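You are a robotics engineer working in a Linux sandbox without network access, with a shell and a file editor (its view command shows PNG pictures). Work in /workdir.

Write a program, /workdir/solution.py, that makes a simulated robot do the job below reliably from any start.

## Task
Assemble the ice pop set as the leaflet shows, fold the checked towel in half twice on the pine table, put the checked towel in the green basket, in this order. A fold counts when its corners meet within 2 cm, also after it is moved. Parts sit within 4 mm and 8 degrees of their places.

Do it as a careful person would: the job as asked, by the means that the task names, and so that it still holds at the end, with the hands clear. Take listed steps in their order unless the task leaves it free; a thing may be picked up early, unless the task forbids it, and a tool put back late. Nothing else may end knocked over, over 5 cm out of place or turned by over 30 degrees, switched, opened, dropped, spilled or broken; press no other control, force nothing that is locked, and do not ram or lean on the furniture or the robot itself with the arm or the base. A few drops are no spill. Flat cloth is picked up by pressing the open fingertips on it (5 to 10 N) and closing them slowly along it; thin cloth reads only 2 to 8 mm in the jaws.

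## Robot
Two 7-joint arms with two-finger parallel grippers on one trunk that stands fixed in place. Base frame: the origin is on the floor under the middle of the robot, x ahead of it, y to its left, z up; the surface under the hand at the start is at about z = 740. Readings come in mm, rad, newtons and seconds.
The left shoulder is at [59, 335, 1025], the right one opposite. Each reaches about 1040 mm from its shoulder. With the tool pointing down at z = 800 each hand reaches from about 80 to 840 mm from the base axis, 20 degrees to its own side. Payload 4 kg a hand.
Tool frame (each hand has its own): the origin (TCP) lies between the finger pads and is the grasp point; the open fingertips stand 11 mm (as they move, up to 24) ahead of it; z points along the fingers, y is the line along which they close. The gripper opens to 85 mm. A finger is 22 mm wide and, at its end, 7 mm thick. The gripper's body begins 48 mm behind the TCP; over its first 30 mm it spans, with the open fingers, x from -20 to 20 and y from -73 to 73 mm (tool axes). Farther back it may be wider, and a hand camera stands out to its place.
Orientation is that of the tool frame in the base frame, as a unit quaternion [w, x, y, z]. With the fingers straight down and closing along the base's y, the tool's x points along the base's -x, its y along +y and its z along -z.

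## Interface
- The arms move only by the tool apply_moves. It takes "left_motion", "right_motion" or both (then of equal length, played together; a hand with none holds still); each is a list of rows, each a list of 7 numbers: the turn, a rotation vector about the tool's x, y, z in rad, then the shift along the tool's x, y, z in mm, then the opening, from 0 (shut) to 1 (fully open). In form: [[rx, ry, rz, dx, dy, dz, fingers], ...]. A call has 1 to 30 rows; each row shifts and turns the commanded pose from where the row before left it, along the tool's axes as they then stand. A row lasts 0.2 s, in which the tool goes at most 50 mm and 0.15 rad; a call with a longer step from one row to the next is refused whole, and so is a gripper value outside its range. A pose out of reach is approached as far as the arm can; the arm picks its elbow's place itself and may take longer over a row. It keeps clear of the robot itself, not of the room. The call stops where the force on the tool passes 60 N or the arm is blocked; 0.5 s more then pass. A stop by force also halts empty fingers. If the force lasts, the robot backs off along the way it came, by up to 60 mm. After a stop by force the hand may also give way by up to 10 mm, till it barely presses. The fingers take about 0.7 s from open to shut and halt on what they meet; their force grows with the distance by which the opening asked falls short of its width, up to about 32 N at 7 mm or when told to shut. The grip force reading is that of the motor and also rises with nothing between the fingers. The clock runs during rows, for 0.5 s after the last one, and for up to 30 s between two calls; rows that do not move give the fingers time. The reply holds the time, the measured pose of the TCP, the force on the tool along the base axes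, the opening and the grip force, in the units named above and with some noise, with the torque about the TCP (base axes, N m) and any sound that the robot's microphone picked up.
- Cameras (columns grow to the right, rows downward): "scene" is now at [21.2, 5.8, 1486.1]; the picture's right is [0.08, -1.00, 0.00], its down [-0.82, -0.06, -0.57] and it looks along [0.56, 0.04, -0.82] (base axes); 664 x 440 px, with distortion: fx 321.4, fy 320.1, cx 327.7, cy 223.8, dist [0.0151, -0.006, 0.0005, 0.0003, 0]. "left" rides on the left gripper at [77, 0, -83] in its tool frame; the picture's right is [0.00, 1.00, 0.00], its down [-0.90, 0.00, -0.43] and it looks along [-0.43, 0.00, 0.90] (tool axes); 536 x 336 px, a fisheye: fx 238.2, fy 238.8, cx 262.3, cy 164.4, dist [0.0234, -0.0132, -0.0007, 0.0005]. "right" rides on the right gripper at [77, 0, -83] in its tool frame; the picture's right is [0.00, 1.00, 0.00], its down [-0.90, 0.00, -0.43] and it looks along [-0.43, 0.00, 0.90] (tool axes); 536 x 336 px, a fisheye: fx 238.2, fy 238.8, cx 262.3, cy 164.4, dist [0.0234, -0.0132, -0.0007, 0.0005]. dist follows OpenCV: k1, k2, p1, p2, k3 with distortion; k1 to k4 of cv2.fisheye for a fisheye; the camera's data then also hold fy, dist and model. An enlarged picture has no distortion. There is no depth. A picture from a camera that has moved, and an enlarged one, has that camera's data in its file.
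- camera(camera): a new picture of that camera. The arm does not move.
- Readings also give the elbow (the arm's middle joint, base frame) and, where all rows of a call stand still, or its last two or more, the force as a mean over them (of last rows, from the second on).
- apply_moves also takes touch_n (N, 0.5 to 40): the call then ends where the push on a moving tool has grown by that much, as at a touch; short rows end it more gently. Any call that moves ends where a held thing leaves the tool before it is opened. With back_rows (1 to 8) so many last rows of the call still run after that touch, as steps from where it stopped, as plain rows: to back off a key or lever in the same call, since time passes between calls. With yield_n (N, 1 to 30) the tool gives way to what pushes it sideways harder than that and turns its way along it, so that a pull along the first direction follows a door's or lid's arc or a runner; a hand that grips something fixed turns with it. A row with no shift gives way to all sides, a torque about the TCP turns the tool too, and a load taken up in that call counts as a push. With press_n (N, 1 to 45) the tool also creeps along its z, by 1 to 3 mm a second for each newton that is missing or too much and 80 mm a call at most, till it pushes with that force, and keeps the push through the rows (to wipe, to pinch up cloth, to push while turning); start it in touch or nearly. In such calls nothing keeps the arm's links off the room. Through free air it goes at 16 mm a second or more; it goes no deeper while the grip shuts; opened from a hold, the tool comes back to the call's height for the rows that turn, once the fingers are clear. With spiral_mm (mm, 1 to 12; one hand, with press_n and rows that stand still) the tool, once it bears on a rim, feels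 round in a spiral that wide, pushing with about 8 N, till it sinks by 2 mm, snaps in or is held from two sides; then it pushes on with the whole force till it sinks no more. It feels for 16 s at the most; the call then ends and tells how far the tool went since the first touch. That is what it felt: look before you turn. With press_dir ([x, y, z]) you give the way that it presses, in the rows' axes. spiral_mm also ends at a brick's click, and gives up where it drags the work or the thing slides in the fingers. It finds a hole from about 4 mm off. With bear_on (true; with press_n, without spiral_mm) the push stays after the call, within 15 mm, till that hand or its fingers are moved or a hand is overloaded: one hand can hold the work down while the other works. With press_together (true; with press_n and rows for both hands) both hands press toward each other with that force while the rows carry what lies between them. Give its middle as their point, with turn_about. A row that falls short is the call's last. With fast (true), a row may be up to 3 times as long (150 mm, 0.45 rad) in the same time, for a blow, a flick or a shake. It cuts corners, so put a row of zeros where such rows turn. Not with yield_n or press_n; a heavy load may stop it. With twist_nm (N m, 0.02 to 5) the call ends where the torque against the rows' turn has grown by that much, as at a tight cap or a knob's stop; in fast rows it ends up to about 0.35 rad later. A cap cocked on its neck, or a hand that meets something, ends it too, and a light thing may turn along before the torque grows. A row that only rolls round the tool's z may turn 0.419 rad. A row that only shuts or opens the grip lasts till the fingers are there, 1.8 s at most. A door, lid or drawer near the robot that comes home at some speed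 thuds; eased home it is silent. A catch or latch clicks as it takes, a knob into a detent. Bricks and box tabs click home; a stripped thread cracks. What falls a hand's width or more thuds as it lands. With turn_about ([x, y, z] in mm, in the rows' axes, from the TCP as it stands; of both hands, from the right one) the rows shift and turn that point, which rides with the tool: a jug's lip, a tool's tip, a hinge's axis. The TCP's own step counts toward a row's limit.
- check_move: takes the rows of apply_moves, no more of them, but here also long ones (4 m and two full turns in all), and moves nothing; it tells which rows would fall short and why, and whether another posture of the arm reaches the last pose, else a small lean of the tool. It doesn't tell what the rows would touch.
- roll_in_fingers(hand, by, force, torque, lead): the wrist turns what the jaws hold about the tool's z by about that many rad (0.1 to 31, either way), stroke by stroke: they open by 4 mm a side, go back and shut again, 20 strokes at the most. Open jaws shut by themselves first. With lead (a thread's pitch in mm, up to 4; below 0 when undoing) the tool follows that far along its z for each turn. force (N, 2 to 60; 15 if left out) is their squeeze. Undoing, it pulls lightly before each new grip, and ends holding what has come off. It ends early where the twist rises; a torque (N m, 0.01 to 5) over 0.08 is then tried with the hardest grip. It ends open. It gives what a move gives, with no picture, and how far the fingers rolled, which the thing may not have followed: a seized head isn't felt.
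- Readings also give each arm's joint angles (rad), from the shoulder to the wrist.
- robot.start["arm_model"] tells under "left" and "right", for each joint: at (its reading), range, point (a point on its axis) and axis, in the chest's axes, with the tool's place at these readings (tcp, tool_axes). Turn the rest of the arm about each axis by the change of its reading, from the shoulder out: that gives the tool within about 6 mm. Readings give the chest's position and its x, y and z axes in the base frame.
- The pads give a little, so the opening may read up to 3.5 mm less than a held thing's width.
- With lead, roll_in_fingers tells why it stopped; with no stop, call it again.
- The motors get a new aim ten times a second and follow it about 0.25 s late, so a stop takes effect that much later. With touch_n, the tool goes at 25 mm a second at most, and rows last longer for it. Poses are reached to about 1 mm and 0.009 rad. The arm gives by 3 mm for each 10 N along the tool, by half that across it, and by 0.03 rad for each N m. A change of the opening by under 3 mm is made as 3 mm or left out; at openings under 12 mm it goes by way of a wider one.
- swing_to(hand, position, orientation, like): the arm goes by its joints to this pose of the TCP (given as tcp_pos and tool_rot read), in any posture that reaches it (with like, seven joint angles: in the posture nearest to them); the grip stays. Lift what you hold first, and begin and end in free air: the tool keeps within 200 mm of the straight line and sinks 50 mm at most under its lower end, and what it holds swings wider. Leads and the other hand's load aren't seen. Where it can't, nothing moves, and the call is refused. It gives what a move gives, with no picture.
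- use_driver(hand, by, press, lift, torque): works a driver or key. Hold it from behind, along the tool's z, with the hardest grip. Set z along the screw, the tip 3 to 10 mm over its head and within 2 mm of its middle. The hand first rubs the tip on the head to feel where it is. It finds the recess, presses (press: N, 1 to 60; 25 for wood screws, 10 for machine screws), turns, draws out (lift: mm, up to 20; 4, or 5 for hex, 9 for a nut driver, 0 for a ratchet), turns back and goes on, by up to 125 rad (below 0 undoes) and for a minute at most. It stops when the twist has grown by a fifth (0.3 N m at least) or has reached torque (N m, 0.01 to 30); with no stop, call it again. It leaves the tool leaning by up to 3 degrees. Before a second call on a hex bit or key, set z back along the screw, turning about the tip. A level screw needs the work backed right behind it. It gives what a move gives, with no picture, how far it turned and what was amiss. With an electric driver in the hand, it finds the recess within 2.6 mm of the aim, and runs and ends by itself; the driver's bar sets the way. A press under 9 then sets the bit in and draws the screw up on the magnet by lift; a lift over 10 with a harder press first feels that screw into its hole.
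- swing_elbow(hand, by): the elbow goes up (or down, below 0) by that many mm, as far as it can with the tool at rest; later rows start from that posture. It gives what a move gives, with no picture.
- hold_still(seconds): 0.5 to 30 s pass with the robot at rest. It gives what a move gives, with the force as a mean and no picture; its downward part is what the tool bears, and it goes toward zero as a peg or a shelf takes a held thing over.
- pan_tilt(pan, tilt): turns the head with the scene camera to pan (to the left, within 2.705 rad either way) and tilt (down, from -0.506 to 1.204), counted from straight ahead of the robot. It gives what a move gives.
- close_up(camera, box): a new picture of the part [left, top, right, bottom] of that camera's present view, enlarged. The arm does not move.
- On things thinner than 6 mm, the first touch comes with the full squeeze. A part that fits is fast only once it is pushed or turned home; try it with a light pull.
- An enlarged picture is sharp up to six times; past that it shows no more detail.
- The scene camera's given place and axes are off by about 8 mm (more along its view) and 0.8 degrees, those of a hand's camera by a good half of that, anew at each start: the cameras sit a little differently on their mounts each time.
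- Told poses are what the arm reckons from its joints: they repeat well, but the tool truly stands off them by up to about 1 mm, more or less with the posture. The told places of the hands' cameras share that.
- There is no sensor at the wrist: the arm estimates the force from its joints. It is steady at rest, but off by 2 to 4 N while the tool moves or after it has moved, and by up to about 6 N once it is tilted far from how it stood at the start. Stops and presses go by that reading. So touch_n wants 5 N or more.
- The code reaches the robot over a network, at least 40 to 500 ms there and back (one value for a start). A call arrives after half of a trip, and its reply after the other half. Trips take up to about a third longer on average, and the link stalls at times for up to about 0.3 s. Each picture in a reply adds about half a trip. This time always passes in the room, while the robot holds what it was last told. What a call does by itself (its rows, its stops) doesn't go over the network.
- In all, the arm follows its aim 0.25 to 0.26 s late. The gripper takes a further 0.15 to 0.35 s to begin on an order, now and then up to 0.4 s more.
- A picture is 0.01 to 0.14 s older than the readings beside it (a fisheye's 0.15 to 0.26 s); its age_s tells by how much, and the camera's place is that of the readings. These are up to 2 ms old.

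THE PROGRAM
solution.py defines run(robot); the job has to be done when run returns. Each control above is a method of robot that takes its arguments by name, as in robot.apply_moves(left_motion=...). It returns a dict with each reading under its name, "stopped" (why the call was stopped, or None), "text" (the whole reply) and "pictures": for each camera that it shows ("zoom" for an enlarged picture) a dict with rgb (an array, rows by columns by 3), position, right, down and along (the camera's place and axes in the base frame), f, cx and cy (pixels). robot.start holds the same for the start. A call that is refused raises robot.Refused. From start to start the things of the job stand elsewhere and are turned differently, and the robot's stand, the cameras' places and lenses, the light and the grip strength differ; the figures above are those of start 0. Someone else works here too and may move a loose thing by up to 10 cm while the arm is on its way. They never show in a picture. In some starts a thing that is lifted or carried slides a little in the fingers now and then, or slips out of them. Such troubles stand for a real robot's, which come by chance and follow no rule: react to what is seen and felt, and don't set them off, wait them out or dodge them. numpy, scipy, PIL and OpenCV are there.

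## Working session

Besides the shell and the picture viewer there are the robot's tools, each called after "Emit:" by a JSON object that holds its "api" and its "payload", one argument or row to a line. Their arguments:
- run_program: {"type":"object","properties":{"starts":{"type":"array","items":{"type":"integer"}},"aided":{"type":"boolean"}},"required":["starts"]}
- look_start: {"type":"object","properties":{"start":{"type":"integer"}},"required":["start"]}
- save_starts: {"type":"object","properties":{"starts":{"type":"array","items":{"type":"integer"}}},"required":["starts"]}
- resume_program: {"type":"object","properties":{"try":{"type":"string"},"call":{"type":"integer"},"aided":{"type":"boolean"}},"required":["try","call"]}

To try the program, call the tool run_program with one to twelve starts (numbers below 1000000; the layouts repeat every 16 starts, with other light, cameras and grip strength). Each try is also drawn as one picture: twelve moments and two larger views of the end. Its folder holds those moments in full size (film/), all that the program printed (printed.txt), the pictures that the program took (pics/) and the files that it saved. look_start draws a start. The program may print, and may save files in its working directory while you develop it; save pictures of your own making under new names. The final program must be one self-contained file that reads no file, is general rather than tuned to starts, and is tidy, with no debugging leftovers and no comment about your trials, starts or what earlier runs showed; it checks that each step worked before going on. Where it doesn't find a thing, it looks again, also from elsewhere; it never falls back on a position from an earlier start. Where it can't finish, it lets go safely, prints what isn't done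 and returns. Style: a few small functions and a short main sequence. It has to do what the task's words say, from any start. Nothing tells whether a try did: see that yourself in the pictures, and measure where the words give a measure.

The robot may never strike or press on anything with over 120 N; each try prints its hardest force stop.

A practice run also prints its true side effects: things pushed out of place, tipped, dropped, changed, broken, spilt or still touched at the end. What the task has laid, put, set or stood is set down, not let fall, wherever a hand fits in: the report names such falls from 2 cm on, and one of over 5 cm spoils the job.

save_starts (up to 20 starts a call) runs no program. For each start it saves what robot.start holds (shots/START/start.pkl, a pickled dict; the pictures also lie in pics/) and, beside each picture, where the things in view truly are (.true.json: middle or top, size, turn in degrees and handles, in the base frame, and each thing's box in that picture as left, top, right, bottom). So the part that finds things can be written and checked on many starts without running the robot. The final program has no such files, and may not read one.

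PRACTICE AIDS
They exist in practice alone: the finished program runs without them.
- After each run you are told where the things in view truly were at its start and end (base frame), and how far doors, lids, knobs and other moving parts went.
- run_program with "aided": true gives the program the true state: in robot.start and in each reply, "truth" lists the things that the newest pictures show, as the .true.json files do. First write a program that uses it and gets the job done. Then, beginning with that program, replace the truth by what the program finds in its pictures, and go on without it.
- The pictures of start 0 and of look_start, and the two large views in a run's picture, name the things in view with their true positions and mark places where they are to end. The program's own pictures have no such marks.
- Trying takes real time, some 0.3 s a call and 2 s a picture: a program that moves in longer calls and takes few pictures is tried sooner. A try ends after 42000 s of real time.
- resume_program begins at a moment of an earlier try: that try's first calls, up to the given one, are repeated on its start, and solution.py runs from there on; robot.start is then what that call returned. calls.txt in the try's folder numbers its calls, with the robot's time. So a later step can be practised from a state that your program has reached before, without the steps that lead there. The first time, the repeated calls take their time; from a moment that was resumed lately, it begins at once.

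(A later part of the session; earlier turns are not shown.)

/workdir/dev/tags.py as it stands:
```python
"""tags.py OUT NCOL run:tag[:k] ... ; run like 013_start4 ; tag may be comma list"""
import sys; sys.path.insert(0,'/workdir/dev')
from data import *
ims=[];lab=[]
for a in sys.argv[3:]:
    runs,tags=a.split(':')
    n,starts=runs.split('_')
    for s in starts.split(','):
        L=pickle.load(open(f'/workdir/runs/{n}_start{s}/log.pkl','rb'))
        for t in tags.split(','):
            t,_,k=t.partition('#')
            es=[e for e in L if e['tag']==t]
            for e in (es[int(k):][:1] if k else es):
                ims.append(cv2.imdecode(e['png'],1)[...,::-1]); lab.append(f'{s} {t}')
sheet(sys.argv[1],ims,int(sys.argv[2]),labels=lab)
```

Emit:
{"api": "run_program", "payload": {
  "starts": [0,1,2,3,4,5,6,7,9,10,11,15],
  "aided": true
}}

```text
start 0: the program ran to its end; ended at 191 s after 110 calls; force stops 0; side effects: none; picture: runs/015_start0/film.png
truly, at the start (base frame, mm): ice pop rack middle [349.0, 328.0, 765.0], turned -87.0 degrees; ice pop mold middle [440.0, 379.0, 790.0], turned 166.0 degrees; red pop stick middle [599.0, 382.0, 784.0], turned -156.0 degrees; ice pop mold middle [541.0, 519.0, 781.0], turned 151.0 degrees; orange pop stick middle [619.0, 504.0, 784.0], turned -91.0 degrees; ice pop mold middle [565.0, 309.0, 790.0], turned -104.0 degrees; green pop stick middle [642.0, 214.0, 784.0], turned 94.0 degrees; ice pop mold middle [572.0, 192.0, 756.0], turned 174.0 degrees; purple pop stick middle [404.0, 508.0, 784.0], turned -136.0 degrees; small yellow funnel middle [485.0, 279.0, 776.0], turned -14.0 degrees; checked towel middle [419.0, -76.0, 741.0], its own corners [[246.0, 158.0, 741.0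], [285.0, -331.0, 744.0], [591.0, -312.0, 741.0], [560.0, 180.0, 741.0]], 98% lying open; pine table top [660.0, 555.0, 740.0], turned 90.0 degrees; towel basket top [848.0, 31.0, 744.0], turned -93.0 degrees; blue tub middle [555.0, 596.0, 762.0], turned -90.0 degrees; white clothespin middle [430.0, 595.0, 748.0], turned -87.0 degrees; green clothespin middle [370.0, 595.0, 748.0], turned -95.0 degrees
truly, at the end (base frame, mm): ice pop rack middle [349.0, 328.0, 765.0], turned -87.0 degrees; ice pop mold middle [440.0, 379.0, 790.0], turned 166.0 degrees; red pop stick middle [599.0, 382.0, 784.0], turned -156.0 degrees; ice pop mold middle [541.0, 519.0, 781.0], turned 151.0 degrees; orange pop stick middle [619.0, 504.0, 784.0], turned -91.0 degrees; ice pop mold middle [565.0, 309.0, 790.0], turned -104.0 degrees; green pop stick middle [642.0, 214.0, 784.0], turned 94.0 degrees; ice pop mold middle [624.0, 194.0, 756.0], turned -1.0 degrees; purple pop stick middle [404.0, 508.0, 784.0], turned -136.0 degrees; small yellow funnel middle [485.0, 279.0, 776.0], turned -14.0 degrees; checked towel middle [843.0, 29.0, 749.0], its own corners [[766.0, -90.0, 745.0], [803.0, -88.0, 755.0], [766.0, -88.0, 748.0], [765.0, -87.0, 746.0]], 27% lying open; pine table top [660.0, 555.0, 740.0], turned 90.0 degrees; towel basket top [848.0, 31.0, 744.0], turned -93.0 degrees; green clothespin middle [370.0, 595.0, 748.0], turned -95.0 degrees; white clothespin middle [430.0, 595.0, 748.0], turned -87.0 degrees; red clothespin middle [310.0, 595.0, 748.0], turned -84.0 degrees

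start 1: the program ran to its end; ended at 201 s after 111 calls; force stops 0; side effects: none; picture: runs/015_start1/film.png
truly, at the start (base frame, mm): ice pop rack middle [307.0, 303.0, 765.0], turned -87.0 degrees; ice pop mold middle [440.0, 407.0, 780.0], turned -75.0 degrees; red pop stick middle [627.0, 205.0, 784.0], turned 101.0 degrees; ice pop mold middle [498.0, 361.0, 790.0], turned 28.0 degrees; orange pop stick middle [438.0, 292.0, 769.0], turned -46.0 degrees; ice pop mold middle [558.0, 265.0, 790.0], turned -58.0 degrees; green pop stick middle [640.0, 114.0, 784.0], turned 66.0 degrees; ice pop mold middle [378.0, 116.0, 780.0], turned 138.0 degrees; purple pop stick middle [600.0, 392.0, 784.0], turned 140.0 degrees; small yellow funnel middle [550.0, 136.0, 772.0], turned 109.0 degrees; checked towel middle [417.0, -188.0, 741.0], its own corners [[248.0, 49.0, 741.0], [278.0, -440.0, 744.0], [585.0, -427.0, 741.0], [563.0, 65.0, 741.0]], 98% lying open; pine table top [660.0, 455.0, 740.0], turned 90.0 degrees; towel basket top [812.0, -161.0, 744.0], turned -98.0 degrees; drying board middle [500.0, 270.0, 771.0], turned -90.0 degrees; white clothespin middle [430.0, 495.0, 748.0], turned -87.0 degrees; blue tub middle [555.0, 495.0, 762.0], turned -90.0 degrees
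truly, at the end (base frame, mm): ice pop rack middle [307.0, 303.0, 765.0], turned -87.0 degrees; ice pop mold middle [440.0, 407.0, 780.0], turned -75.0 degrees; red pop stick middle [627.0, 205.0, 784.0], turned 101.0 degrees; ice pop mold middle [498.0, 361.0, 790.0], turned 28.0 degrees; orange pop stick middle [438.0, 292.0, 769.0], turned -46.0 degrees; ice pop mold middle [558.0, 265.0, 790.0], turned -58.0 degrees; green pop stick middle [640.0, 114.0, 784.0], turned 66.0 degrees; ice pop mold middle [378.0, 116.0, 780.0], turned 138.0 degrees; purple pop stick middle [600.0, 392.0, 784.0], turned 140.0 degrees; small yellow funnel middle [550.0, 136.0, 772.0], turned 109.0 degrees; checked towel middle [801.0, -162.0, 753.0], its own corners [[726.0, -276.0, 745.0], [725.0, -268.0, 747.0], [747.0, -285.0, 748.0], [742.0, -284.0, 746.0]], 22% lying open; pine table top [660.0, 455.0, 740.0], turned 90.0 degrees; towel basket top [811.0, -161.0, 744.0], turned -98.0 degrees; green clothespin middle [370.0, 495.0, 748.0], turned -95.0 degrees; white clothespin middle [430.0, 495.0, 748.0], turned -87.0 degrees; red clothespin middle [310.0, 495.0, 748.0], turned -84.0 degrees

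start 2: the program ran to its end; ended at 222 s after 109 calls; force stops 0; side effects: none; picture: runs/015_start2/film.png
truly, at the start (base frame, mm): ice pop rack middle [406.0, 126.0, 765.0], turned -92.0 degrees; ice pop mold middle [750.0, 244.0, 780.0], turned 81.0 degrees; red pop stick middle [552.0, 25.0, 784.0], turned -161.0 degrees; ice pop mold middle [781.0, 120.0, 780.0], turned -37.0 degrees; orange pop stick middle [730.0, 179.0, 784.0], turned 86.0 degrees; ice pop mold middle [572.0, 168.0, 790.0], turned -124.0 degrees; green pop stick middle [605.0, 90.0, 769.0], turned -130.0 degrees; ice pop mold middle [719.0, -17.0, 780.0], turned -30.0 degrees; purple pop stick middle [592.0, 237.0, 769.0], turned 83.0 degrees; small yellow funnel middle [501.0, 329.0, 766.0], turned -177.0 degrees; checked towel middle [524.0, -266.0, 741.0], its own corners [[373.0, -18.0, 741.0], [367.0, -508.0, 744.0], [674.0, -517.0, 741.0], [688.0, -24.0, 741.0]], 99% lying open; pine table top [760.0, 355.0, 740.0], turned 90.0 degrees; towel basket top [948.0, -230.0, 744.0], turned -115.0 degrees; drying board middle [600.0, 170.0, 771.0], turned -90.0 degrees; white clothespin middle [530.0, 395.0, 748.0], turned -87.0 degrees; green clothespin middle [470.0, 395.0, 748.0], turned -95.0 degrees
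truly, at the end (base frame, mm): ice pop rack middle [406.0, 126.0, 765.0], turned -92.0 degrees; ice pop mold middle [750.0, 244.0, 780.0], turned 81.0 degrees; red pop stick middle [552.0, 25.0, 784.0], turned -161.0 degrees; ice pop mold middle [781.0, 120.0, 780.0], turned -37.0 degrees; orange pop stick middle [730.0, 179.0, 784.0], turned 86.0 degrees; ice pop mold middle [572.0, 168.0, 790.0], turned -124.0 degrees; green pop stick middle [605.0, 90.0, 769.0], turned -130.0 degrees; ice pop mold middle [719.0, -17.0, 780.0], turned -30.0 degrees; purple pop stick middle [592.0, 237.0, 769.0], turned 83.0 degrees; small yellow funnel middle [501.0, 329.0, 766.0], turned -177.0 degrees; checked towel middle [942.0, -223.0, 749.0], its own corners [[831.0, -312.0, 745.0], [836.0, -300.0, 753.0], [838.0, -316.0, 748.0], [832.0, -309.0, 746.0]], 27% lying open; pine table top [760.0, 355.0, 740.0], turned 90.0 degrees; towel basket top [948.0, -230.0, 744.0], turned -115.0 degrees; red clothespin middle [410.0, 395.0, 748.0], turned -84.0 degrees; green clothespin middle [470.0, 395.0, 748.0], turned -95.0 degrees; white clothespin middle [530.0, 395.0, 748.0], turned -87.0 degrees

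start 3: the program ran to its end; ended at 218 s after 111 calls; force stops 0; side effects: none; picture: runs/015_start3/film.png
truly, at the start (base frame, mm): ice pop rack middle [264.0, 204.0, 765.0], turned -91.0 degrees; ice pop mold middle [610.0, 233.0, 780.0], turned -69.0 degrees; red pop stick middle [386.0, 233.0, 769.0], turned -73.0 degrees; ice pop mold middle [460.0, 287.0, 790.0], turned 135.0 degrees; orange pop stick middle [584.0, 325.0, 784.0], turned 105.0 degrees; ice pop mold middle [378.0, 27.0, 780.0], turned 172.0 degrees; green pop stick middle [498.0, 216.0, 769.0], turned -83.0 degrees; ice pop mold middle [356.0, 365.0, 780.0], turned 13.0 degrees; purple pop stick middle [578.0, 137.0, 784.0], turned 82.0 degrees; small yellow funnel middle [371.0, 303.0, 776.0], turned -7.0 degrees; checked towel middle [376.0, -237.0, 741.0], its own corners [[225.0, 11.0, 741.0], [219.0, -479.0, 744.0], [526.0, -488.0, 741.0], [540.0, 5.0, 741.0]], 98% lying open; pine table top [610.0, 405.0, 740.0], turned 90.0 degrees; towel basket top [719.0, -198.0, 744.0], turned -92.0 degrees; drying board middle [450.0, 220.0, 771.0], turned -90.0 degrees; blue tub middle [505.0, 445.0, 762.0], turned -90.0 degrees; green basket middle [719.0, -198.0, 765.0], turned -92.0 degrees
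truly, at the end (base frame, mm): ice pop rack middle [264.0, 204.0, 765.0], turned -91.0 degrees; ice pop mold middle [610.0, 233.0, 780.0], turned -69.0 degrees; red pop stick middle [386.0, 233.0, 769.0], turned -73.0 degrees; ice pop mold middle [460.0, 287.0, 790.0], turned 135.0 degrees; orange pop stick middle [584.0, 325.0, 784.0], turned 105.0 degrees; ice pop mold middle [378.0, 27.0, 780.0], turned 172.0 degrees; green pop stick middle [498.0, 216.0, 769.0], turned -83.0 degrees; ice pop mold middle [356.0, 365.0, 780.0], turned 13.0 degrees; purple pop stick middle [578.0, 137.0, 784.0], turned 82.0 degrees; small yellow funnel middle [371.0, 303.0, 776.0], turned -7.0 degrees; checked towel middle [718.0, -197.0, 749.0], its own corners [[642.0, -316.0, 745.0], [656.0, -313.0, 755.0], [655.0, -322.0, 749.0], [648.0, -318.0, 746.0]], 26% lying open; pine table top [610.0, 405.0, 740.0], turned 90.0 degrees; towel basket top [719.0, -200.0, 744.0], turned -92.0 degrees; white clothespin middle [380.0, 445.0, 748.0], turned -87.0 degrees; green clothespin middle [320.0, 445.0, 748.0], turned -95.0 degrees; blue tub middle [505.0, 445.0, 762.0], turned -90.0 degrees

start 4: the program ran to its end; ended at 225 s after 105 calls; force stops 0; side effects: dish towel is still touched; picture: runs/015_start4/film.png
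truly, at the start (base frame, mm): ice pop rack middle [359.0, 257.0, 765.0], turned -74.0 degrees; ice pop mold middle [476.0, 132.0, 790.0], turned 108.0 degrees; red pop stick middle [622.0, 189.0, 798.0], turned -90.0 degrees; ice pop mold middle [545.0, 140.0, 790.0], turned -105.0 degrees; orange pop stick middle [622.0, 313.0, 798.0], turned -90.0 degrees; ice pop mold middle [459.0, 251.0, 790.0], turned 4.0 degrees; green pop stick middle [684.0, 250.0, 784.0], turned -167.0 degrees; ice pop mold middle [651.0, 34.0, 780.0], turned -34.0 degrees; purple pop stick middle [694.0, 158.0, 784.0], turned 6.0 degrees; small yellow funnel middle [489.0, 313.0, 776.0], turned -21.0 degrees; checked towel middle [489.0, -232.0, 741.0], its own corners [[343.0, 19.0, 741.0], [327.0, -471.0, 744.0], [634.0, -486.0, 741.0], [657.0, 7.0, 741.0]], 97% lying open; pine table top [710.0, 405.0, 740.0], turned 90.0 degrees; towel basket top [849.0, -189.0, 744.0], turned -69.0 degrees; drying board middle [550.0, 220.0, 771.0], turned -90.0 degrees; white clothespin middle [480.0, 445.0, 748.0], turned -87.0 degrees; green clothespin middle [420.0, 445.0, 748.0], turned -95.0 degrees
truly, at the end (base frame, mm): ice pop rack middle [359.0, 257.0, 765.0], turned -74.0 degrees; ice pop mold middle [476.0, 132.0, 790.0], turned 108.0 degrees; red pop stick middle [622.0, 189.0, 798.0], turned -90.0 degrees; ice pop mold middle [545.0, 140.0, 790.0], turned -105.0 degrees; orange pop stick middle [622.0, 313.0, 798.0], turned -90.0 degrees; ice pop mold middle [459.0, 251.0, 790.0], turned 4.0 degrees; green pop stick middle [684.0, 250.0, 784.0], turned -167.0 degrees; ice pop mold middle [651.0, 34.0, 780.0], turned -34.0 degrees; purple pop stick middle [694.0, 158.0, 784.0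], turned 6.0 degrees; small yellow funnel middle [489.0, 313.0, 776.0], turned -21.0 degrees; checked towel middle [833.0, -170.0, 779.0], its own corners [[807.0, -272.0, 859.0], [791.0, -258.0, 857.0], [799.0, -262.0, 867.0], [797.0, -262.0, 857.0]], 21% lying open; pine table top [710.0, 405.0, 740.0], turned 90.0 degrees; towel basket top [849.0, -189.0, 744.0], turned -69.0 degrees; green basket middle [849.0, -189.0, 765.0], turned -69.0 degrees; red clothespin middle [360.0, 445.0, 748.0], turned -84.0 degrees; green clothespin middle [420.0, 445.0, 748.0], turned -95.0 degrees
EXC

start 5: the program ran to its end; ended at 231 s after 108 calls; force stops 0; side effects: none; picture: runs/015_start5/film.png
truly, at the start (base frame, mm): ice pop rack middle [314.0, 304.0, 765.0], turned -96.0 degrees; ice pop mold middle [686.0, 149.0, 780.0], turned 141.0 degrees; red pop stick middle [547.0, 361.0, 769.0], turned -20.0 degrees; ice pop mold middle [677.0, 417.0, 780.0], turned 156.0 degrees; orange pop stick middle [432.0, 294.0, 769.0], turned -25.0 degrees; ice pop mold middle [446.0, 413.0, 780.0], turned -53.0 degrees; green pop stick middle [400.0, 118.0, 784.0], turned -79.0 degrees; ice pop mold middle [670.0, 266.0, 780.0], turned -139.0 degrees; purple pop stick middle [477.0, 220.0, 769.0], turned 120.0 degrees; small yellow funnel middle [473.0, 130.0, 771.0], turned 45.0 degrees; checked towel middle [426.0, -206.0, 741.0], its own corners [[262.0, 34.0, 741.0], [282.0, -455.0, 744.0], [589.0, -449.0, 741.0], [577.0, 44.0, 741.0]], 98% lying open; pine table top [660.0, 455.0, 740.0], turned 90.0 degrees; towel basket top [766.0, -121.0, 744.0], turned -94.0 degrees; drying board middle [500.0, 270.0, 771.0], turned -90.0 degrees;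 white clothespin middle [430.0, 495.0, 748.0], turned -87.0 degrees; green clothespin middle [370.0, 495.0, 748.0], turned -95.0 degrees
truly, at the end (base frame, mm): ice pop rack middle [314.0, 304.0, 765.0], turned -96.0 degrees; ice pop mold middle [686.0, 149.0, 780.0], turned 141.0 degrees; red pop stick middle [547.0, 361.0, 769.0], turned -20.0 degrees; ice pop mold middle [677.0, 417.0, 780.0], turned 156.0 degrees; orange pop stick middle [432.0, 294.0, 769.0], turned -25.0 degrees; ice pop mold middle [446.0, 413.0, 780.0], turned -53.0 degrees; green pop stick middle [400.0, 118.0, 784.0], turned -79.0 degrees; ice pop mold middle [670.0, 266.0, 780.0], turned -139.0 degrees; purple pop stick middle [477.0, 220.0, 769.0], turned 120.0 degrees; small yellow funnel middle [473.0, 130.0, 771.0], turned 45.0 degrees; checked towel middle [759.0, -114.0, 750.0], its own corners [[685.0, -235.0, 745.0], [680.0, -217.0, 752.0], [685.0, -230.0, 748.0], [687.0, -243.0, 745.0]], 25% lying open; pine table top [660.0, 455.0, 740.0], turned 90.0 degrees; towel basket top [765.0, -122.0, 744.0], turned -94.0 degrees; green clothespin middle [370.0, 495.0, 748.0], turned -95.0 degrees; white clothespin middle [430.0, 495.0, 748.0], turned -87.0 degrees; red clothespin middle [310.0, 495.0, 748.0], turned -84.0 degrees

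start 6: the program ran to its end; ended at 196 s after 109 calls; force stops 0; side effects: none; picture: runs/015_start6/film.png
truly, at the start (base frame, mm): ice pop rack middle [307.0, 282.0, 765.0], turned -89.0 degrees; ice pop mold middle [660.0, 431.0, 780.0], turned 47.0 degrees; red pop stick middle [400.0, 205.0, 784.0], turned 105.0 degrees; ice pop mold middle [637.0, 369.0, 780.0], turned 91.0 degrees; orange pop stick middle [541.0, 379.0, 769.0], turned -38.0 degrees; ice pop mold middle [423.0, 451.0, 790.0], turned 40.0 degrees; green pop stick middle [640.0, 244.0, 784.0], turned 37.0 degrees; ice pop mold middle [505.0, 160.0, 780.0], turned -37.0 degrees; purple pop stick middle [534.0, 296.0, 769.0], turned 155.0 degrees; small yellow funnel middle [441.0, 347.0, 776.0], turned 0.0 degrees; checked towel middle [437.0, -145.0, 741.0], its own corners [[284.0, 102.0, 741.0], [281.0, -388.0, 744.0], [588.0, -395.0, 741.0], [599.0, 98.0, 741.0]], 98% lying open; pine table top [660.0, 505.0, 740.0], turned 90.0 degrees; towel basket top [767.0, -122.0, 744.0], turned -98.0 degrees; drying board middle [498.0, 332.0, 771.0], turned -90.0 degrees; green basket middle [767.0, -122.0, 765.0], turned -98.0 degrees; white clothespin middle [430.0, 545.0, 748.0], turned -87.0 degrees
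truly, at the end (base frame, mm): ice pop rack middle [307.0, 282.0, 765.0], turned -89.0 degrees; ice pop mold middle [660.0, 431.0, 780.0], turned 47.0 degrees; red pop stick middle [400.0, 205.0, 784.0], turned 105.0 degrees; ice pop mold middle [637.0, 369.0, 780.0], turned 91.0 degrees; orange pop stick middle [541.0, 379.0, 769.0], turned -38.0 degrees; ice pop mold middle [423.0, 451.0, 790.0], turned 40.0 degrees; green pop stick middle [640.0, 244.0, 784.0], turned 37.0 degrees; ice pop mold middle [505.0, 160.0, 780.0], turned -37.0 degrees; purple pop stick middle [534.0, 296.0, 769.0], turned 155.0 degrees; small yellow funnel middle [441.0, 347.0, 776.0], turned 0.0 degrees; checked towel middle [766.0, -124.0, 748.0], its own corners [[678.0, -239.0, 745.0], [685.0, -226.0, 754.0], [685.0, -238.0, 747.0], [678.0, -233.0, 746.0]], 26% lying open; pine table top [660.0, 505.0, 740.0], turned 90.0 degrees; towel basket top [767.0, -122.0, 744.0], turned -98.0 degrees; green clothespin middle [370.0, 545.0, 748.0], turned -95.0 degrees; white clothespin middle [430.0, 545.0, 748.0], turned -87.0 degrees; red clothespin middle [310.0, 545.0, 748.0], turned -84.0 degrees

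start 7: the program ran to its end; ended at 220 s after 109 calls; force stops 0; side effects: none; picture: runs/015_start7/film.png
truly, at the start (base frame, mm): ice pop rack middle [326.0, 301.0, 765.0], turned -89.0 degrees; ice pop mold middle [448.0, 324.0, 790.0], turned 123.0 degrees; red pop stick middle [516.0, 288.0, 769.0], turned 1.0 degrees; ice pop mold middle [714.0, 410.0, 780.0], turned 112.0 degrees; orange pop stick middle [376.0, 406.0, 763.0], turned -118.0 degrees; ice pop mold middle [594.0, 150.0, 780.0], turned 157.0 degrees; green pop stick middle [543.0, 382.0, 769.0], turned -25.0 degrees; ice pop mold middle [423.0, 149.0, 780.0], turned -29.0 degrees; purple pop stick middle [636.0, 234.0, 784.0], turned -21.0 degrees; small yellow funnel middle [439.0, 231.0, 776.0], turned 69.0 degrees; checked towel middle [434.0, -133.0, 741.0], its own corners [[278.0, 112.0, 741.0], [282.0, -378.0, 744.0], [589.0, -381.0, 741.0], [593.0, 112.0, 741.0]], 98% lying open; pine table top [660.0, 505.0, 740.0], turned 90.0 degrees; towel basket top [817.0, -65.0, 744.0], turned -107.0 degrees; drying board middle [500.0, 320.0, 771.0], turned -90.0 degrees; white clothespin middle [430.0, 545.0, 748.0], turned -87.0 degrees; green clothespin middle [370.0, 545.0, 748.0], turned -95.0 degrees
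truly, at the end (base frame, mm): ice pop rack middle [326.0, 301.0, 765.0], turned -89.0 degrees; ice pop mold middle [448.0, 324.0, 790.0], turned 123.0 degrees; red pop stick middle [516.0, 288.0, 769.0], turned 1.0 degrees; ice pop mold middle [714.0, 410.0, 780.0], turned 112.0 degrees; orange pop stick middle [376.0, 406.0, 763.0], turned -118.0 degrees; ice pop mold middle [594.0, 150.0, 780.0], turned 157.0 degrees; green pop stick middle [543.0, 382.0, 769.0], turned -25.0 degrees; ice pop mold middle [423.0, 149.0, 780.0], turned -29.0 degrees; purple pop stick middle [636.0, 234.0, 784.0], turned -21.0 degrees; small yellow funnel middle [439.0, 231.0, 776.0], turned 69.0 degrees; checked towel middle [816.0, -68.0, 747.0], its own corners [[708.0, -157.0, 745.0], [717.0, -153.0, 751.0], [712.0, -163.0, 747.0], [709.0, -162.0, 746.0]], 27% lying open; pine table top [660.0, 505.0, 740.0], turned 90.0 degrees; towel basket top [817.0, -65.0, 744.0], turned -107.0 degrees; green clothespin middle [370.0, 545.0, 748.0], turned -95.0 degrees; white clothespin middle [430.0, 545.0, 748.0], turned -87.0 degrees; red clothespin middle [310.0, 545.0, 748.0], turned -84.0 degrees

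start 9: the program ran to its end; ended at 190 s after 111 calls; force stops 0; side effects: none; picture: runs/015_start9/film.png
truly, at the start (base frame, mm): ice pop rack middle [297.0, 289.0, 765.0], turned -93.0 degrees; ice pop mold middle [418.0, 171.0, 790.0], turned 134.0 degrees; red pop stick middle [632.0, 144.0, 784.0], turned -145.0 degrees; ice pop mold middle [392.0, 111.0, 780.0], turned -79.0 degrees; orange pop stick middle [709.0, 358.0, 763.0], turned 111.0 degrees; ice pop mold middle [420.0, 368.0, 790.0], turned 171.0 degrees; green pop stick middle [509.0, 204.0, 769.0], turned 36.0 degrees; ice pop mold middle [648.0, 231.0, 780.0], turned 115.0 degrees; purple pop stick middle [599.0, 355.0, 763.0], turned 109.0 degrees; small yellow funnel middle [412.0, 257.0, 776.0], turned 52.0 degrees; checked towel middle [429.0, -188.0, 741.0], its own corners [[254.0, 44.0, 741.0], [297.0, -444.0, 744.0], [603.0, -423.0, 741.0], [568.0, 69.0, 741.0]], 98% lying open; pine table top [660.0, 455.0, 740.0], turned 90.0 degrees; towel basket top [768.0, -128.0, 744.0], turned -71.0 degrees; blue tub middle [555.0, 495.0, 762.0], turned -90.0 degrees; drying board middle [493.0, 280.0, 771.0], turned -89.0 degrees; white clothespin middle [430.0, 495.0, 748.0], turned -87.0 degrees
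truly, at the end (base frame, mm): ice pop rack middle [297.0, 289.0, 765.0], turned -93.0 degrees; ice pop mold middle [418.0, 171.0, 790.0], turned 134.0 degrees; red pop stick middle [632.0, 144.0, 784.0], turned -145.0 degrees; ice pop mold middle [392.0, 111.0, 780.0], turned -79.0 degrees; orange pop stick middle [709.0, 358.0, 763.0], turned 111.0 degrees; ice pop mold middle [420.0, 368.0, 790.0], turned 171.0 degrees; green pop stick middle [509.0, 204.0, 769.0], turned 36.0 degrees; ice pop mold middle [648.0, 231.0, 780.0], turned 115.0 degrees; purple pop stick middle [599.0, 355.0, 763.0], turned 109.0 degrees; small yellow funnel middle [412.0, 257.0, 776.0], turned 52.0 degrees; checked towel middle [762.0, -130.0, 750.0], its own corners [[743.0, -272.0, 745.0], [733.0, -260.0, 753.0], [746.0, -270.0, 747.0], [741.0, -266.0, 747.0]], 26% lying open; pine table top [660.0, 455.0, 740.0], turned 90.0 degrees; towel basket top [768.0, -128.0, 744.0], turned -71.0 degrees; green clothespin middle [370.0, 495.0, 748.0], turned -95.0 degrees; white clothespin middle [430.0, 495.0, 748.0], turned -87.0 degrees; red clothespin middle [310.0, 495.0, 748.0], turned -84.0 degrees

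start 10: the program ran to its end; ended at 183 s after 109 calls; force stops 0; side effects: none; picture: runs/015_start10/film.png
truly, at the start (base frame, mm): ice pop rack middle [363.0, 212.0, 765.0], turned -85.0 degrees; ice pop mold middle [482.0, 318.0, 790.0], turned -55.0 degrees; red pop stick middle [651.0, 99.0, 784.0], turned -171.0 degrees; ice pop mold middle [613.0, 37.0, 780.0], turned -177.0 degrees; orange pop stick middle [668.0, 353.0, 784.0], turned 172.0 degrees; ice pop mold middle [531.0, 64.0, 780.0], turned 122.0 degrees; green pop stick middle [461.0, 90.0, 784.0], turned -20.0 degrees; ice pop mold middle [473.0, 259.0, 790.0], turned -159.0 degrees; purple pop stick middle [687.0, 185.0, 784.0], turned 173.0 degrees; small yellow funnel middle [572.0, 160.0, 776.0], turned 64.0 degrees; checked towel middle [475.0, -230.0, 741.0], its own corners [[341.0, 28.0, 741.0], [302.0, -461.0, 745.0], [608.0, -490.0, 741.0], [655.0, 0.0, 741.0]], 98% lying open; pine table top [710.0, 405.0, 740.0], turned 90.0 degrees; towel basket top [804.0, -199.0, 744.0], turned -85.0 degrees; drying board middle [550.0, 220.0, 771.0], turned -90.0 degrees; blue tub middle [605.0, 445.0, 762.0], turned -90.0 degrees; white clothespin middle [480.0, 445.0, 748.0], turned -87.0 degrees
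truly, at the end (base frame, mm): ice pop rack middle [363.0, 212.0, 765.0], turned -85.0 degrees; ice pop mold middle [482.0, 318.0, 790.0], turned -55.0 degrees; red pop stick middle [651.0, 99.0, 784.0], turned -171.0 degrees; ice pop mold middle [613.0, 37.0, 780.0], turned -177.0 degrees; orange pop stick middle [668.0, 353.0, 784.0], turned 172.0 degrees; ice pop mold middle [531.0, 64.0, 780.0], turned 122.0 degrees; green pop stick middle [461.0, 90.0, 784.0], turned -20.0 degrees; ice pop mold middle [473.0, 259.0, 790.0], turned -159.0 degrees; purple pop stick middle [687.0, 185.0, 784.0], turned 173.0 degrees; small yellow funnel middle [572.0, 160.0, 776.0], turned 64.0 degrees; checked towel middle [796.0, -198.0, 751.0], its own corners [[742.0, -326.0, 745.0], [737.0, -313.0, 753.0], [747.0, -329.0, 748.0], [746.0, -325.0, 747.0]], 25% lying open; pine table top [710.0, 405.0, 740.0], turned 90.0 degrees; towel basket top [803.0, -201.0, 744.0], turned -85.0 degrees; red clothespin middle [360.0, 445.0, 748.0], turned -84.0 degrees; green clothespin middle [420.0, 445.0, 748.0], turned -95.0 degrees; white clothespin middle [480.0, 445.0, 748.0], turned -87.0 degrees

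start 11: the program ran to its end; ended at 224 s after 110 calls; force stops 0; side effects: none; picture: runs/015_start11/film.png
truly, at the start (base frame, mm): ice pop rack middle [276.0, 319.0, 765.0], turned -93.0 degrees; ice pop mold middle [463.0, 409.0, 790.0], turned -123.0 degrees; red pop stick middle [587.0, 152.0, 784.0], turned 134.0 degrees; ice pop mold middle [386.0, 354.0, 790.0], turned 23.0 degrees; orange pop stick middle [389.0, 417.0, 769.0], turned 170.0 degrees; ice pop mold middle [602.0, 317.0, 780.0], turned -52.0 degrees; green pop stick middle [547.0, 243.0, 759.0], turned 85.0 degrees; ice pop mold middle [466.0, 174.0, 780.0], turned -126.0 degrees; purple pop stick middle [565.0, 393.0, 784.0], turned -128.0 degrees; small yellow funnel middle [382.0, 258.0, 776.0], turned -90.0 degrees; checked towel middle [381.0, -118.0, 741.0], its own corners [[220.0, 124.0, 741.0], [234.0, -366.0, 745.0], [541.0, -363.0, 741.0], [534.0, 131.0, 741.0]], 98% lying open; pine table top [610.0, 505.0, 740.0], turned 90.0 degrees; towel basket top [709.0, -132.0, 744.0], turned -81.0 degrees; blue tub middle [505.0, 545.0, 762.0], turned -90.0 degrees; white clothespin middle [380.0, 545.0, 748.0], turned -87.0 degrees; green clothespin middle [320.0, 545.0, 748.0], turned -95.0 degrees
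truly, at the end (base frame, mm): ice pop rack middle [276.0, 319.0, 765.0], turned -93.0 degrees; ice pop mold middle [463.0, 409.0, 790.0], turned -123.0 degrees; red pop stick middle [587.0, 152.0, 784.0], turned 134.0 degrees; ice pop mold middle [386.0, 354.0, 790.0], turned 23.0 degrees; orange pop stick middle [389.0, 417.0, 769.0], turned 170.0 degrees; ice pop mold middle [602.0, 317.0, 780.0], turned -52.0 degrees; green pop stick middle [547.0, 243.0, 759.0], turned 85.0 degrees; ice pop mold middle [466.0, 174.0, 780.0], turned -126.0 degrees; purple pop stick middle [565.0, 393.0, 784.0], turned -128.0 degrees; small yellow funnel middle [382.0, 258.0, 776.0], turned -90.0 degrees; checked towel middle [704.0, -131.0, 750.0], its own corners [[660.0, -273.0, 745.0], [666.0, -245.0, 752.0], [649.0, -251.0, 747.0], [665.0, -271.0, 747.0]], 27% lying open; pine table top [610.0, 505.0, 740.0], turned 90.0 degrees; towel basket top [709.0, -132.0, 744.0], turned -81.0 degrees; white clothespin middle [380.0, 545.0, 748.0], turned -87.0 degrees; green clothespin middle [320.0, 545.0, 748.0], turned -95.0 degrees; blue tub middle [505.0, 545.0, 762.0], turned -90.0 degrees

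start 15: the program ran to its end; ended at 219 s after 111 calls; force stops 0; side effects: none; picture: runs/015_start15/film.png
truly, at the start (base frame, mm): ice pop rack middle [414.0, 252.0, 765.0], turned -112.0 degrees; ice pop mold middle [690.0, 59.0, 780.0], turned 100.0 degrees; red pop stick middle [538.0, 172.0, 769.0], turned 100.0 degrees; ice pop mold middle [745.0, 178.0, 780.0], turned -146.0 degrees; orange pop stick middle [656.0, 140.0, 769.0], turned 176.0 degrees; ice pop mold middle [599.0, 159.0, 790.0], turned -134.0 degrees; green pop stick middle [586.0, 84.0, 784.0], turned -149.0 degrees; ice pop mold middle [467.0, 67.0, 780.0], turned -4.0 degrees; purple pop stick middle [736.0, 350.0, 784.0], turned 109.0 degrees; small yellow funnel middle [540.0, 291.0, 776.0], turned -47.0 degrees; checked towel middle [511.0, -223.0, 741.0], its own corners [[355.0, 22.0, 741.0], [359.0, -468.0, 744.0], [666.0, -470.0, 741.0], [669.0, 23.0, 741.0]], 96% lying open; pine table top [760.0, 405.0, 740.0], turned 90.0 degrees; towel basket top [930.0, -151.0, 744.0], turned -67.0 degrees; drying board middle [600.0, 220.0, 771.0], turned -90.0 degrees; green clothespin middle [470.0, 445.0, 748.0], turned -95.0 degrees; white clothespin middle [530.0, 445.0, 748.0], turned -87.0 degrees
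truly, at the end (base frame, mm): ice pop rack middle [414.0, 252.0, 765.0], turned -112.0 degrees; ice pop mold middle [690.0, 59.0, 780.0], turned 100.0 degrees; red pop stick middle [538.0, 172.0, 769.0], turned 100.0 degrees; ice pop mold middle [745.0, 178.0, 780.0], turned -146.0 degrees; orange pop stick middle [656.0, 140.0, 769.0], turned 176.0 degrees; ice pop mold middle [599.0, 159.0, 790.0], turned -134.0 degrees; green pop stick middle [586.0, 84.0, 784.0], turned -149.0 degrees; ice pop mold middle [467.0, 67.0, 780.0], turned -4.0 degrees; purple pop stick middle [736.0, 350.0, 784.0], turned 109.0 degrees; small yellow funnel middle [540.0, 291.0, 776.0], turned -47.0 degrees; checked towel middle [937.0, -163.0, 748.0], its own corners [[920.0, -299.0, 745.0], [904.0, -300.0, 752.0], [914.0, -307.0, 748.0], [921.0, -298.0, 747.0]], 28% lying open; pine table top [760.0, 405.0, 740.0], turned 90.0 degrees; towel basket top [930.0, -151.0, 744.0], turned -67.0 degrees; green basket middle [930.0, -151.0, 765.0], turned -67.0 degrees; red clothespin middle [410.0, 445.0, 748.0], turned -84.0 degrees; green clothespin middle [470.0, 445.0, 748.0], turned -95.0 degrees
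EXC
```

```bash
cd /workdir; for d in $(ls -dv runs/015_*); do echo "== $d $(head -1 $d/out.txt | tr -d "' ")"; grep -E 'GAPS' $d/out.txt | awk '{printf "%s ", $2; for(i=4;i<=9;i++) printf "%s",$i; printf " "}' | sed 's/flat0[^ ]* basket[^ ]* edge[^ ]* //; s/top2r[^ ]* //; s/fold2r[^ ]* //; s/top2[^ ]* //;s/down2[^ ]* //' | sed -E 's/\[([0-9]+,[0-9]+),[0-9]{3},[0-9]{3},[0-9]{3},[0-9]{3}\]/[\1]/g'; echo; grep -E '  B |flat w|way|Mishap|stopped' $d/out.txt | grep -v 'held thi' | sed 's/F \[.*\]$//; s/, /,/g' | cut -c1-200 | tr '\n' ';'; echo; done
```

```text
== runs/015_start0 {lay:0,pe:45,off:-35,off2:-35,pull:0,path:0,over:33}
flat0 [314,306] basket [314,306] edge [314,306] fold1 [4,9] slid [3,35] flat [3,40] hang1 [15,40] drag [2,39] [1,40] [1,40] [1,39,57,35,36,57] [2,21,22,2,2,22] fold2 [2,21,22,2,2,22] slid [2,38,39,3,2,40] flat [6,38,37,8,14,39] hang [7,39,37,13,18,39] in [7,36,37,20,24,39] end [3,37,38,2,3,39] 
  flat w 2.6 slant 10 flap 38.1 ;  B [-39.  35.];  flat w 4.0 slant 10 flap 31.6 ;  way [[175,290,45,30],[175,232,45,25],[90,205,45,15],[-55,80,60,10],[-88,22,65,10]];
== runs/015_start1 {lay:1,pe:45,off:-35,off2:-35,pull:0,path:1,over:33}
flat0 [315,307] basket [315,307] edge [315,307] fold1 [4,10] slid [4,15] flat [4,13] hang1 [15,15] drag [18,16] [18,16] [18,16] [18,15,40,42,46,43] [18,21,5,7,25,14] fold2 [18,21,5,7,25,14] slid [18,23,7,9,25,18] flat [18,24,10,7,25,17] hang [18,24,7,5,24,18] in [19,25,9,6,26,18] end [17,27,8,5,23,23] 
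  flat w 2.8 slant 15 flap 27.1 ;  B [-27.  41.];  flat w 4.3 slant 15 flap 24.0 ;  way [[135,293,60,15],[135,223,70,15],[60,193,65,15],[-55,90,60,15],[-88,22,65,15]];
== runs/015_start2 {lay:0,pe:60,off:-35,off2:-20,pull:0,path:0,over:33}
flat0 [315,307] basket [315,307] edge [315,307] fold1 [4,8] slid [4,15] flat [4,5] hang1 [16,7] drag [7,9] [7,8] [7,8] [7,7,39,40,43,35] [7,13,10,15,9,8] fold2 [7,13,10,15,9,8] slid [8,13,14,14,11,8] flat [7,13,9,15,9,7] hang [5,12,13,12,9,10] in [3,10,15,12,12,12] end [3,16,15,9,8,12] 
  flat w 2.3 slant 35 flap 23.1 ;  B [-24.  25.];  flat w 4.1 slant 30 flap 21.0 ;  way [[175,305,45,50],[175,247,45,40],[90,220,55,30],[-55,80,60,30],[-88,22,70,30]];
== runs/015_start3 {lay:1,pe:60,off:-35,off2:-20,pull:0,path:0,over:33}
flat0 [315,307] basket [315,307] edge [315,307] fold1 [3,6] slid [3,13] flat [3,6] hang1 [23,8] drag [7,9] [7,9] [7,9] [7,9,41,44,44,42] [7,13,7,8,15,7] fold2 [7,13,7,8,15,7] slid [6,11,19,11,17,15] flat [8,8,22,12,20,15] hang [11,8,23,10,20,12] in [11,7,25,12,22,14] end [6,10,17,8,14,13] 
  flat w 2.4 slant 25 flap 25.7 ;  B [-24.  38.];  flat w 4.0 slant 25 flap 28.0 ;  way [[175,298,55,25],[175,240,55,25],[90,213,55,25],[-55,80,60,25],[-88,22,65,25]];
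== runs/015_start4 {lay:0,pe:45,off:-18,off2:-35,pull:0,path:1,over:33}
flat0 [314,307] basket [314,307] edge [314,307] fold1 [5,8] slid [5,15] flat [5,10] hang1 [9,10] drag [8,19] [8,10] [8,11] [8,8,31,28,30,26] [8,13,12,10,4,7] fold2 [8,13,12,10,4,7] slid [8,16,16,10,5,9] flat [11,13,18,10,12,6] hang [15,11,21,8,15,6] 
  flat w 2.3 slant 25 flap 23.1 ;  B [-15.  32.];  flat w 4.1 slant 25 flap 24.7 ;  way [[135,301,70,25],[135,231,70,25],[60,201,65,25],[-55,90,60,25],[-88,22,65,25]];    raise Mishap(f"the {hand} hand was stopped ({self.state['stopped'] or 'out of reach'})");<run_path>.Mishap: the right hand was stopped (out of reach);
== runs/015_start5 {lay:1,pe:45,off:-18,off2:-35,pull:0,path:0,over:33}
flat0 [315,307] basket [315,307] edge [315,307] fold1 [4,9] slid [2,13] flat [3,18] hang1 [34,21] drag [12,11] [12,19] [12,19] [11,30,29,19,18,35] [12,12,11,8,5,19] fold2 [12,12,11,8,5,19] slid [10,9,10,9,6,18] flat [10,10,10,7,5,18] hang [7,12,14,7,2,19] in [11,6,14,7,12,14] end [8,14,19,13,5,27] 
  flat w 2.9 slant 20 flap 33.6 ;  B [-13.  89.];  flat w 3.9 slant 15 flap 28.6 ;  way [[175,297,55,15],[175,239,55,15],[90,212,55,15],[-55,80,60,15],[-88,22,65,15]];
== runs/015_start6 {lay:0,pe:60,off:-18,off2:-20,pull:0,path:0,over:33}
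flat0 [315,307] basket [315,307] edge [315,307] fold1 [4,8] slid [3,18] flat [3,15] hang1 [39,17] drag [7,15] [7,16] [7,17] [7,14,55,43,45,52] [7,13,19,14,9,18] fold2 [7,13,19,14,9,18] slid [7,11,18,13,12,13] flat [7,12,17,12,9,12] hang [14,21,34,13,14,24] in [6,12,21,13,12,18] end [6,13,17,8,7,12] 
  flat w 2.3 slant 10 flap 32.5 ;  B [-22.  27.];  flat w 4.2 slant 5 flap 24.7 ;  way [[175,301,45,5],[175,243,50,5],[90,216,55,5],[-55,80,60,5],[-88,22,65,5]];
== runs/015_start7 {lay:1,pe:60,off:-18,off2:-20,pull:0,path:1,over:33}
flat0 [315,307] basket [315,307] edge [315,307] fold1 [4,7] slid [3,14] flat [3,16] hang1 [19,23] drag [7,7] [7,13] [7,13] [7,16,36,27,27,39] [7,12,12,3,9,13] fold2 [7,12,12,3,9,13] slid [6,12,13,4,9,15] flat [5,11,17,10,13,18] hang [5,10,19,9,14,17] in [7,8,20,15,19,18] end [5,11,11,3,7,13] 
  flat w 12.9 slant 15 flap 32.5 ;  B [ 7. 68.];  flat w 4.5 slant 5 flap 26.4 ;  way [[135,300,45,15],[135,230,45,10],[60,200,55,5],[-55,90,60,5],[-88,22,65,5]];
== runs/015_start9 {lay:0,pe:45,off:-35,off2:-35,pull:0,path:0,over:33}
flat0 [314,306] basket [314,306] edge [314,306] fold1 [4,7] slid [4,15] flat [4,5] hang1 [18,6] drag [7,7] [7,7] [7,8] [6,7,33,32,35,29] [6,12,10,9,4,6] fold2 [6,12,10,9,4,6] slid [8,14,15,10,6,8] flat [7,12,11,10,7,7] hang [11,13,18,11,11,8] in [10,13,17,12,13,8] end [6,17,17,6,4,11] 
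  flat w 2.8 slant 20 flap 23.9 ;  B [-32.  33.];  flat w 4.5 slant 15 flap 24.9 ;  way [[175,299,55,15],[175,241,55,15],[90,214,55,15],[-55,80,60,15],[-88,22,65,15]];
== runs/015_start10 {lay:1,pe:45,off:-35,off2:-35,pull:0,path:0,over:33}
flat0 [315,307] basket [315,307] edge [315,307] fold1 [3,7] slid [3,13] flat [3,5] hang1 [14,8] drag [3,8] [3,8] [3,8] [3,8,34,34,35,33] [3,11,6,7,10,5] fold2 [3,11,6,7,10,5] slid [3,15,10,11,15,10] flat [7,19,14,9,14,12] hang [7,19,16,8,12,13] in [7,19,16,9,12,13] end [4,19,16,4,6,16] 
  flat w 2.5 slant 25 flap 23.4 ;  B [-26.  35.];  flat w 4.5 slant 20 flap 24.9 ;  way [[175,296,55,20],[175,238,55,20],[90,211,55,20],[-55,80,60,20],[-88,22,65,20]];
== runs/015_start11 {lay:0,pe:60,off:-35,off2:-20,pull:0,path:1,over:33}
flat0 [314,307] basket [314,307] edge [314,307] fold1 [5,8] slid [4,24] flat [4,14] hang1 [31,16] drag [6,24] [6,24] [6,24] [6,25,59,34,35,56] [6,21,27,10,9,23] fold2 [6,21,27,10,9,23] slid [6,19,25,11,10,22] flat [7,16,20,12,9,15] hang [10,17,26,12,15,17] in [9,17,26,15,17,17] end [5,18,29,25,24,26] 
  flat w 11.9 slant 10 flap 34.8 ;  B [-63.  24.];  flat w 4.8 slant 0 flap 25.2 ;  way [[135,299,55,0],[135,229,70,0],[60,199,65,0],[-55,90,60,0],[-88,22,65,0]];
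== runs/015_start15 {lay:1,pe:60,off:-35,off2:-20,pull:0,path:0,over:33}
flat0 [314,307] basket [314,307] edge [314,307] fold1 [4,8] slid [4,15] flat [4,6] hang1 [9,6] drag [1,9] [1,7] [1,6] [2,6,39,40,41,38] [3,14,9,12,14,9] fold2 [3,14,9,12,14,9] slid [1,18,16,12,13,16] flat [4,12,16,13,15,15] hang [9,12,21,12,17,16] in [7,10,19,12,16,15] 
  flat w 2.8 slant 25 flap 24.4 ;  B [-22.  38.];  flat w 4.5 slant 30 flap 20.5 ;  way [[175,296,55,35],[175,238,55,35],[90,211,55,35],[-55,80,80,35],[-88,22,100,30]];    raise Mishap(f"the {hand} hand was stopped ({self.state['stopped'] or 'out of reach'})");<run_path>.Mishap: the right hand was stopped (out of reach);
```

```bash
cd /workdir; python3 dev/tags.py m.png 6 015_0,1,2,3,5,11:hang1,drag,down2,fold2r,in,end
```

```text
(no output)
```

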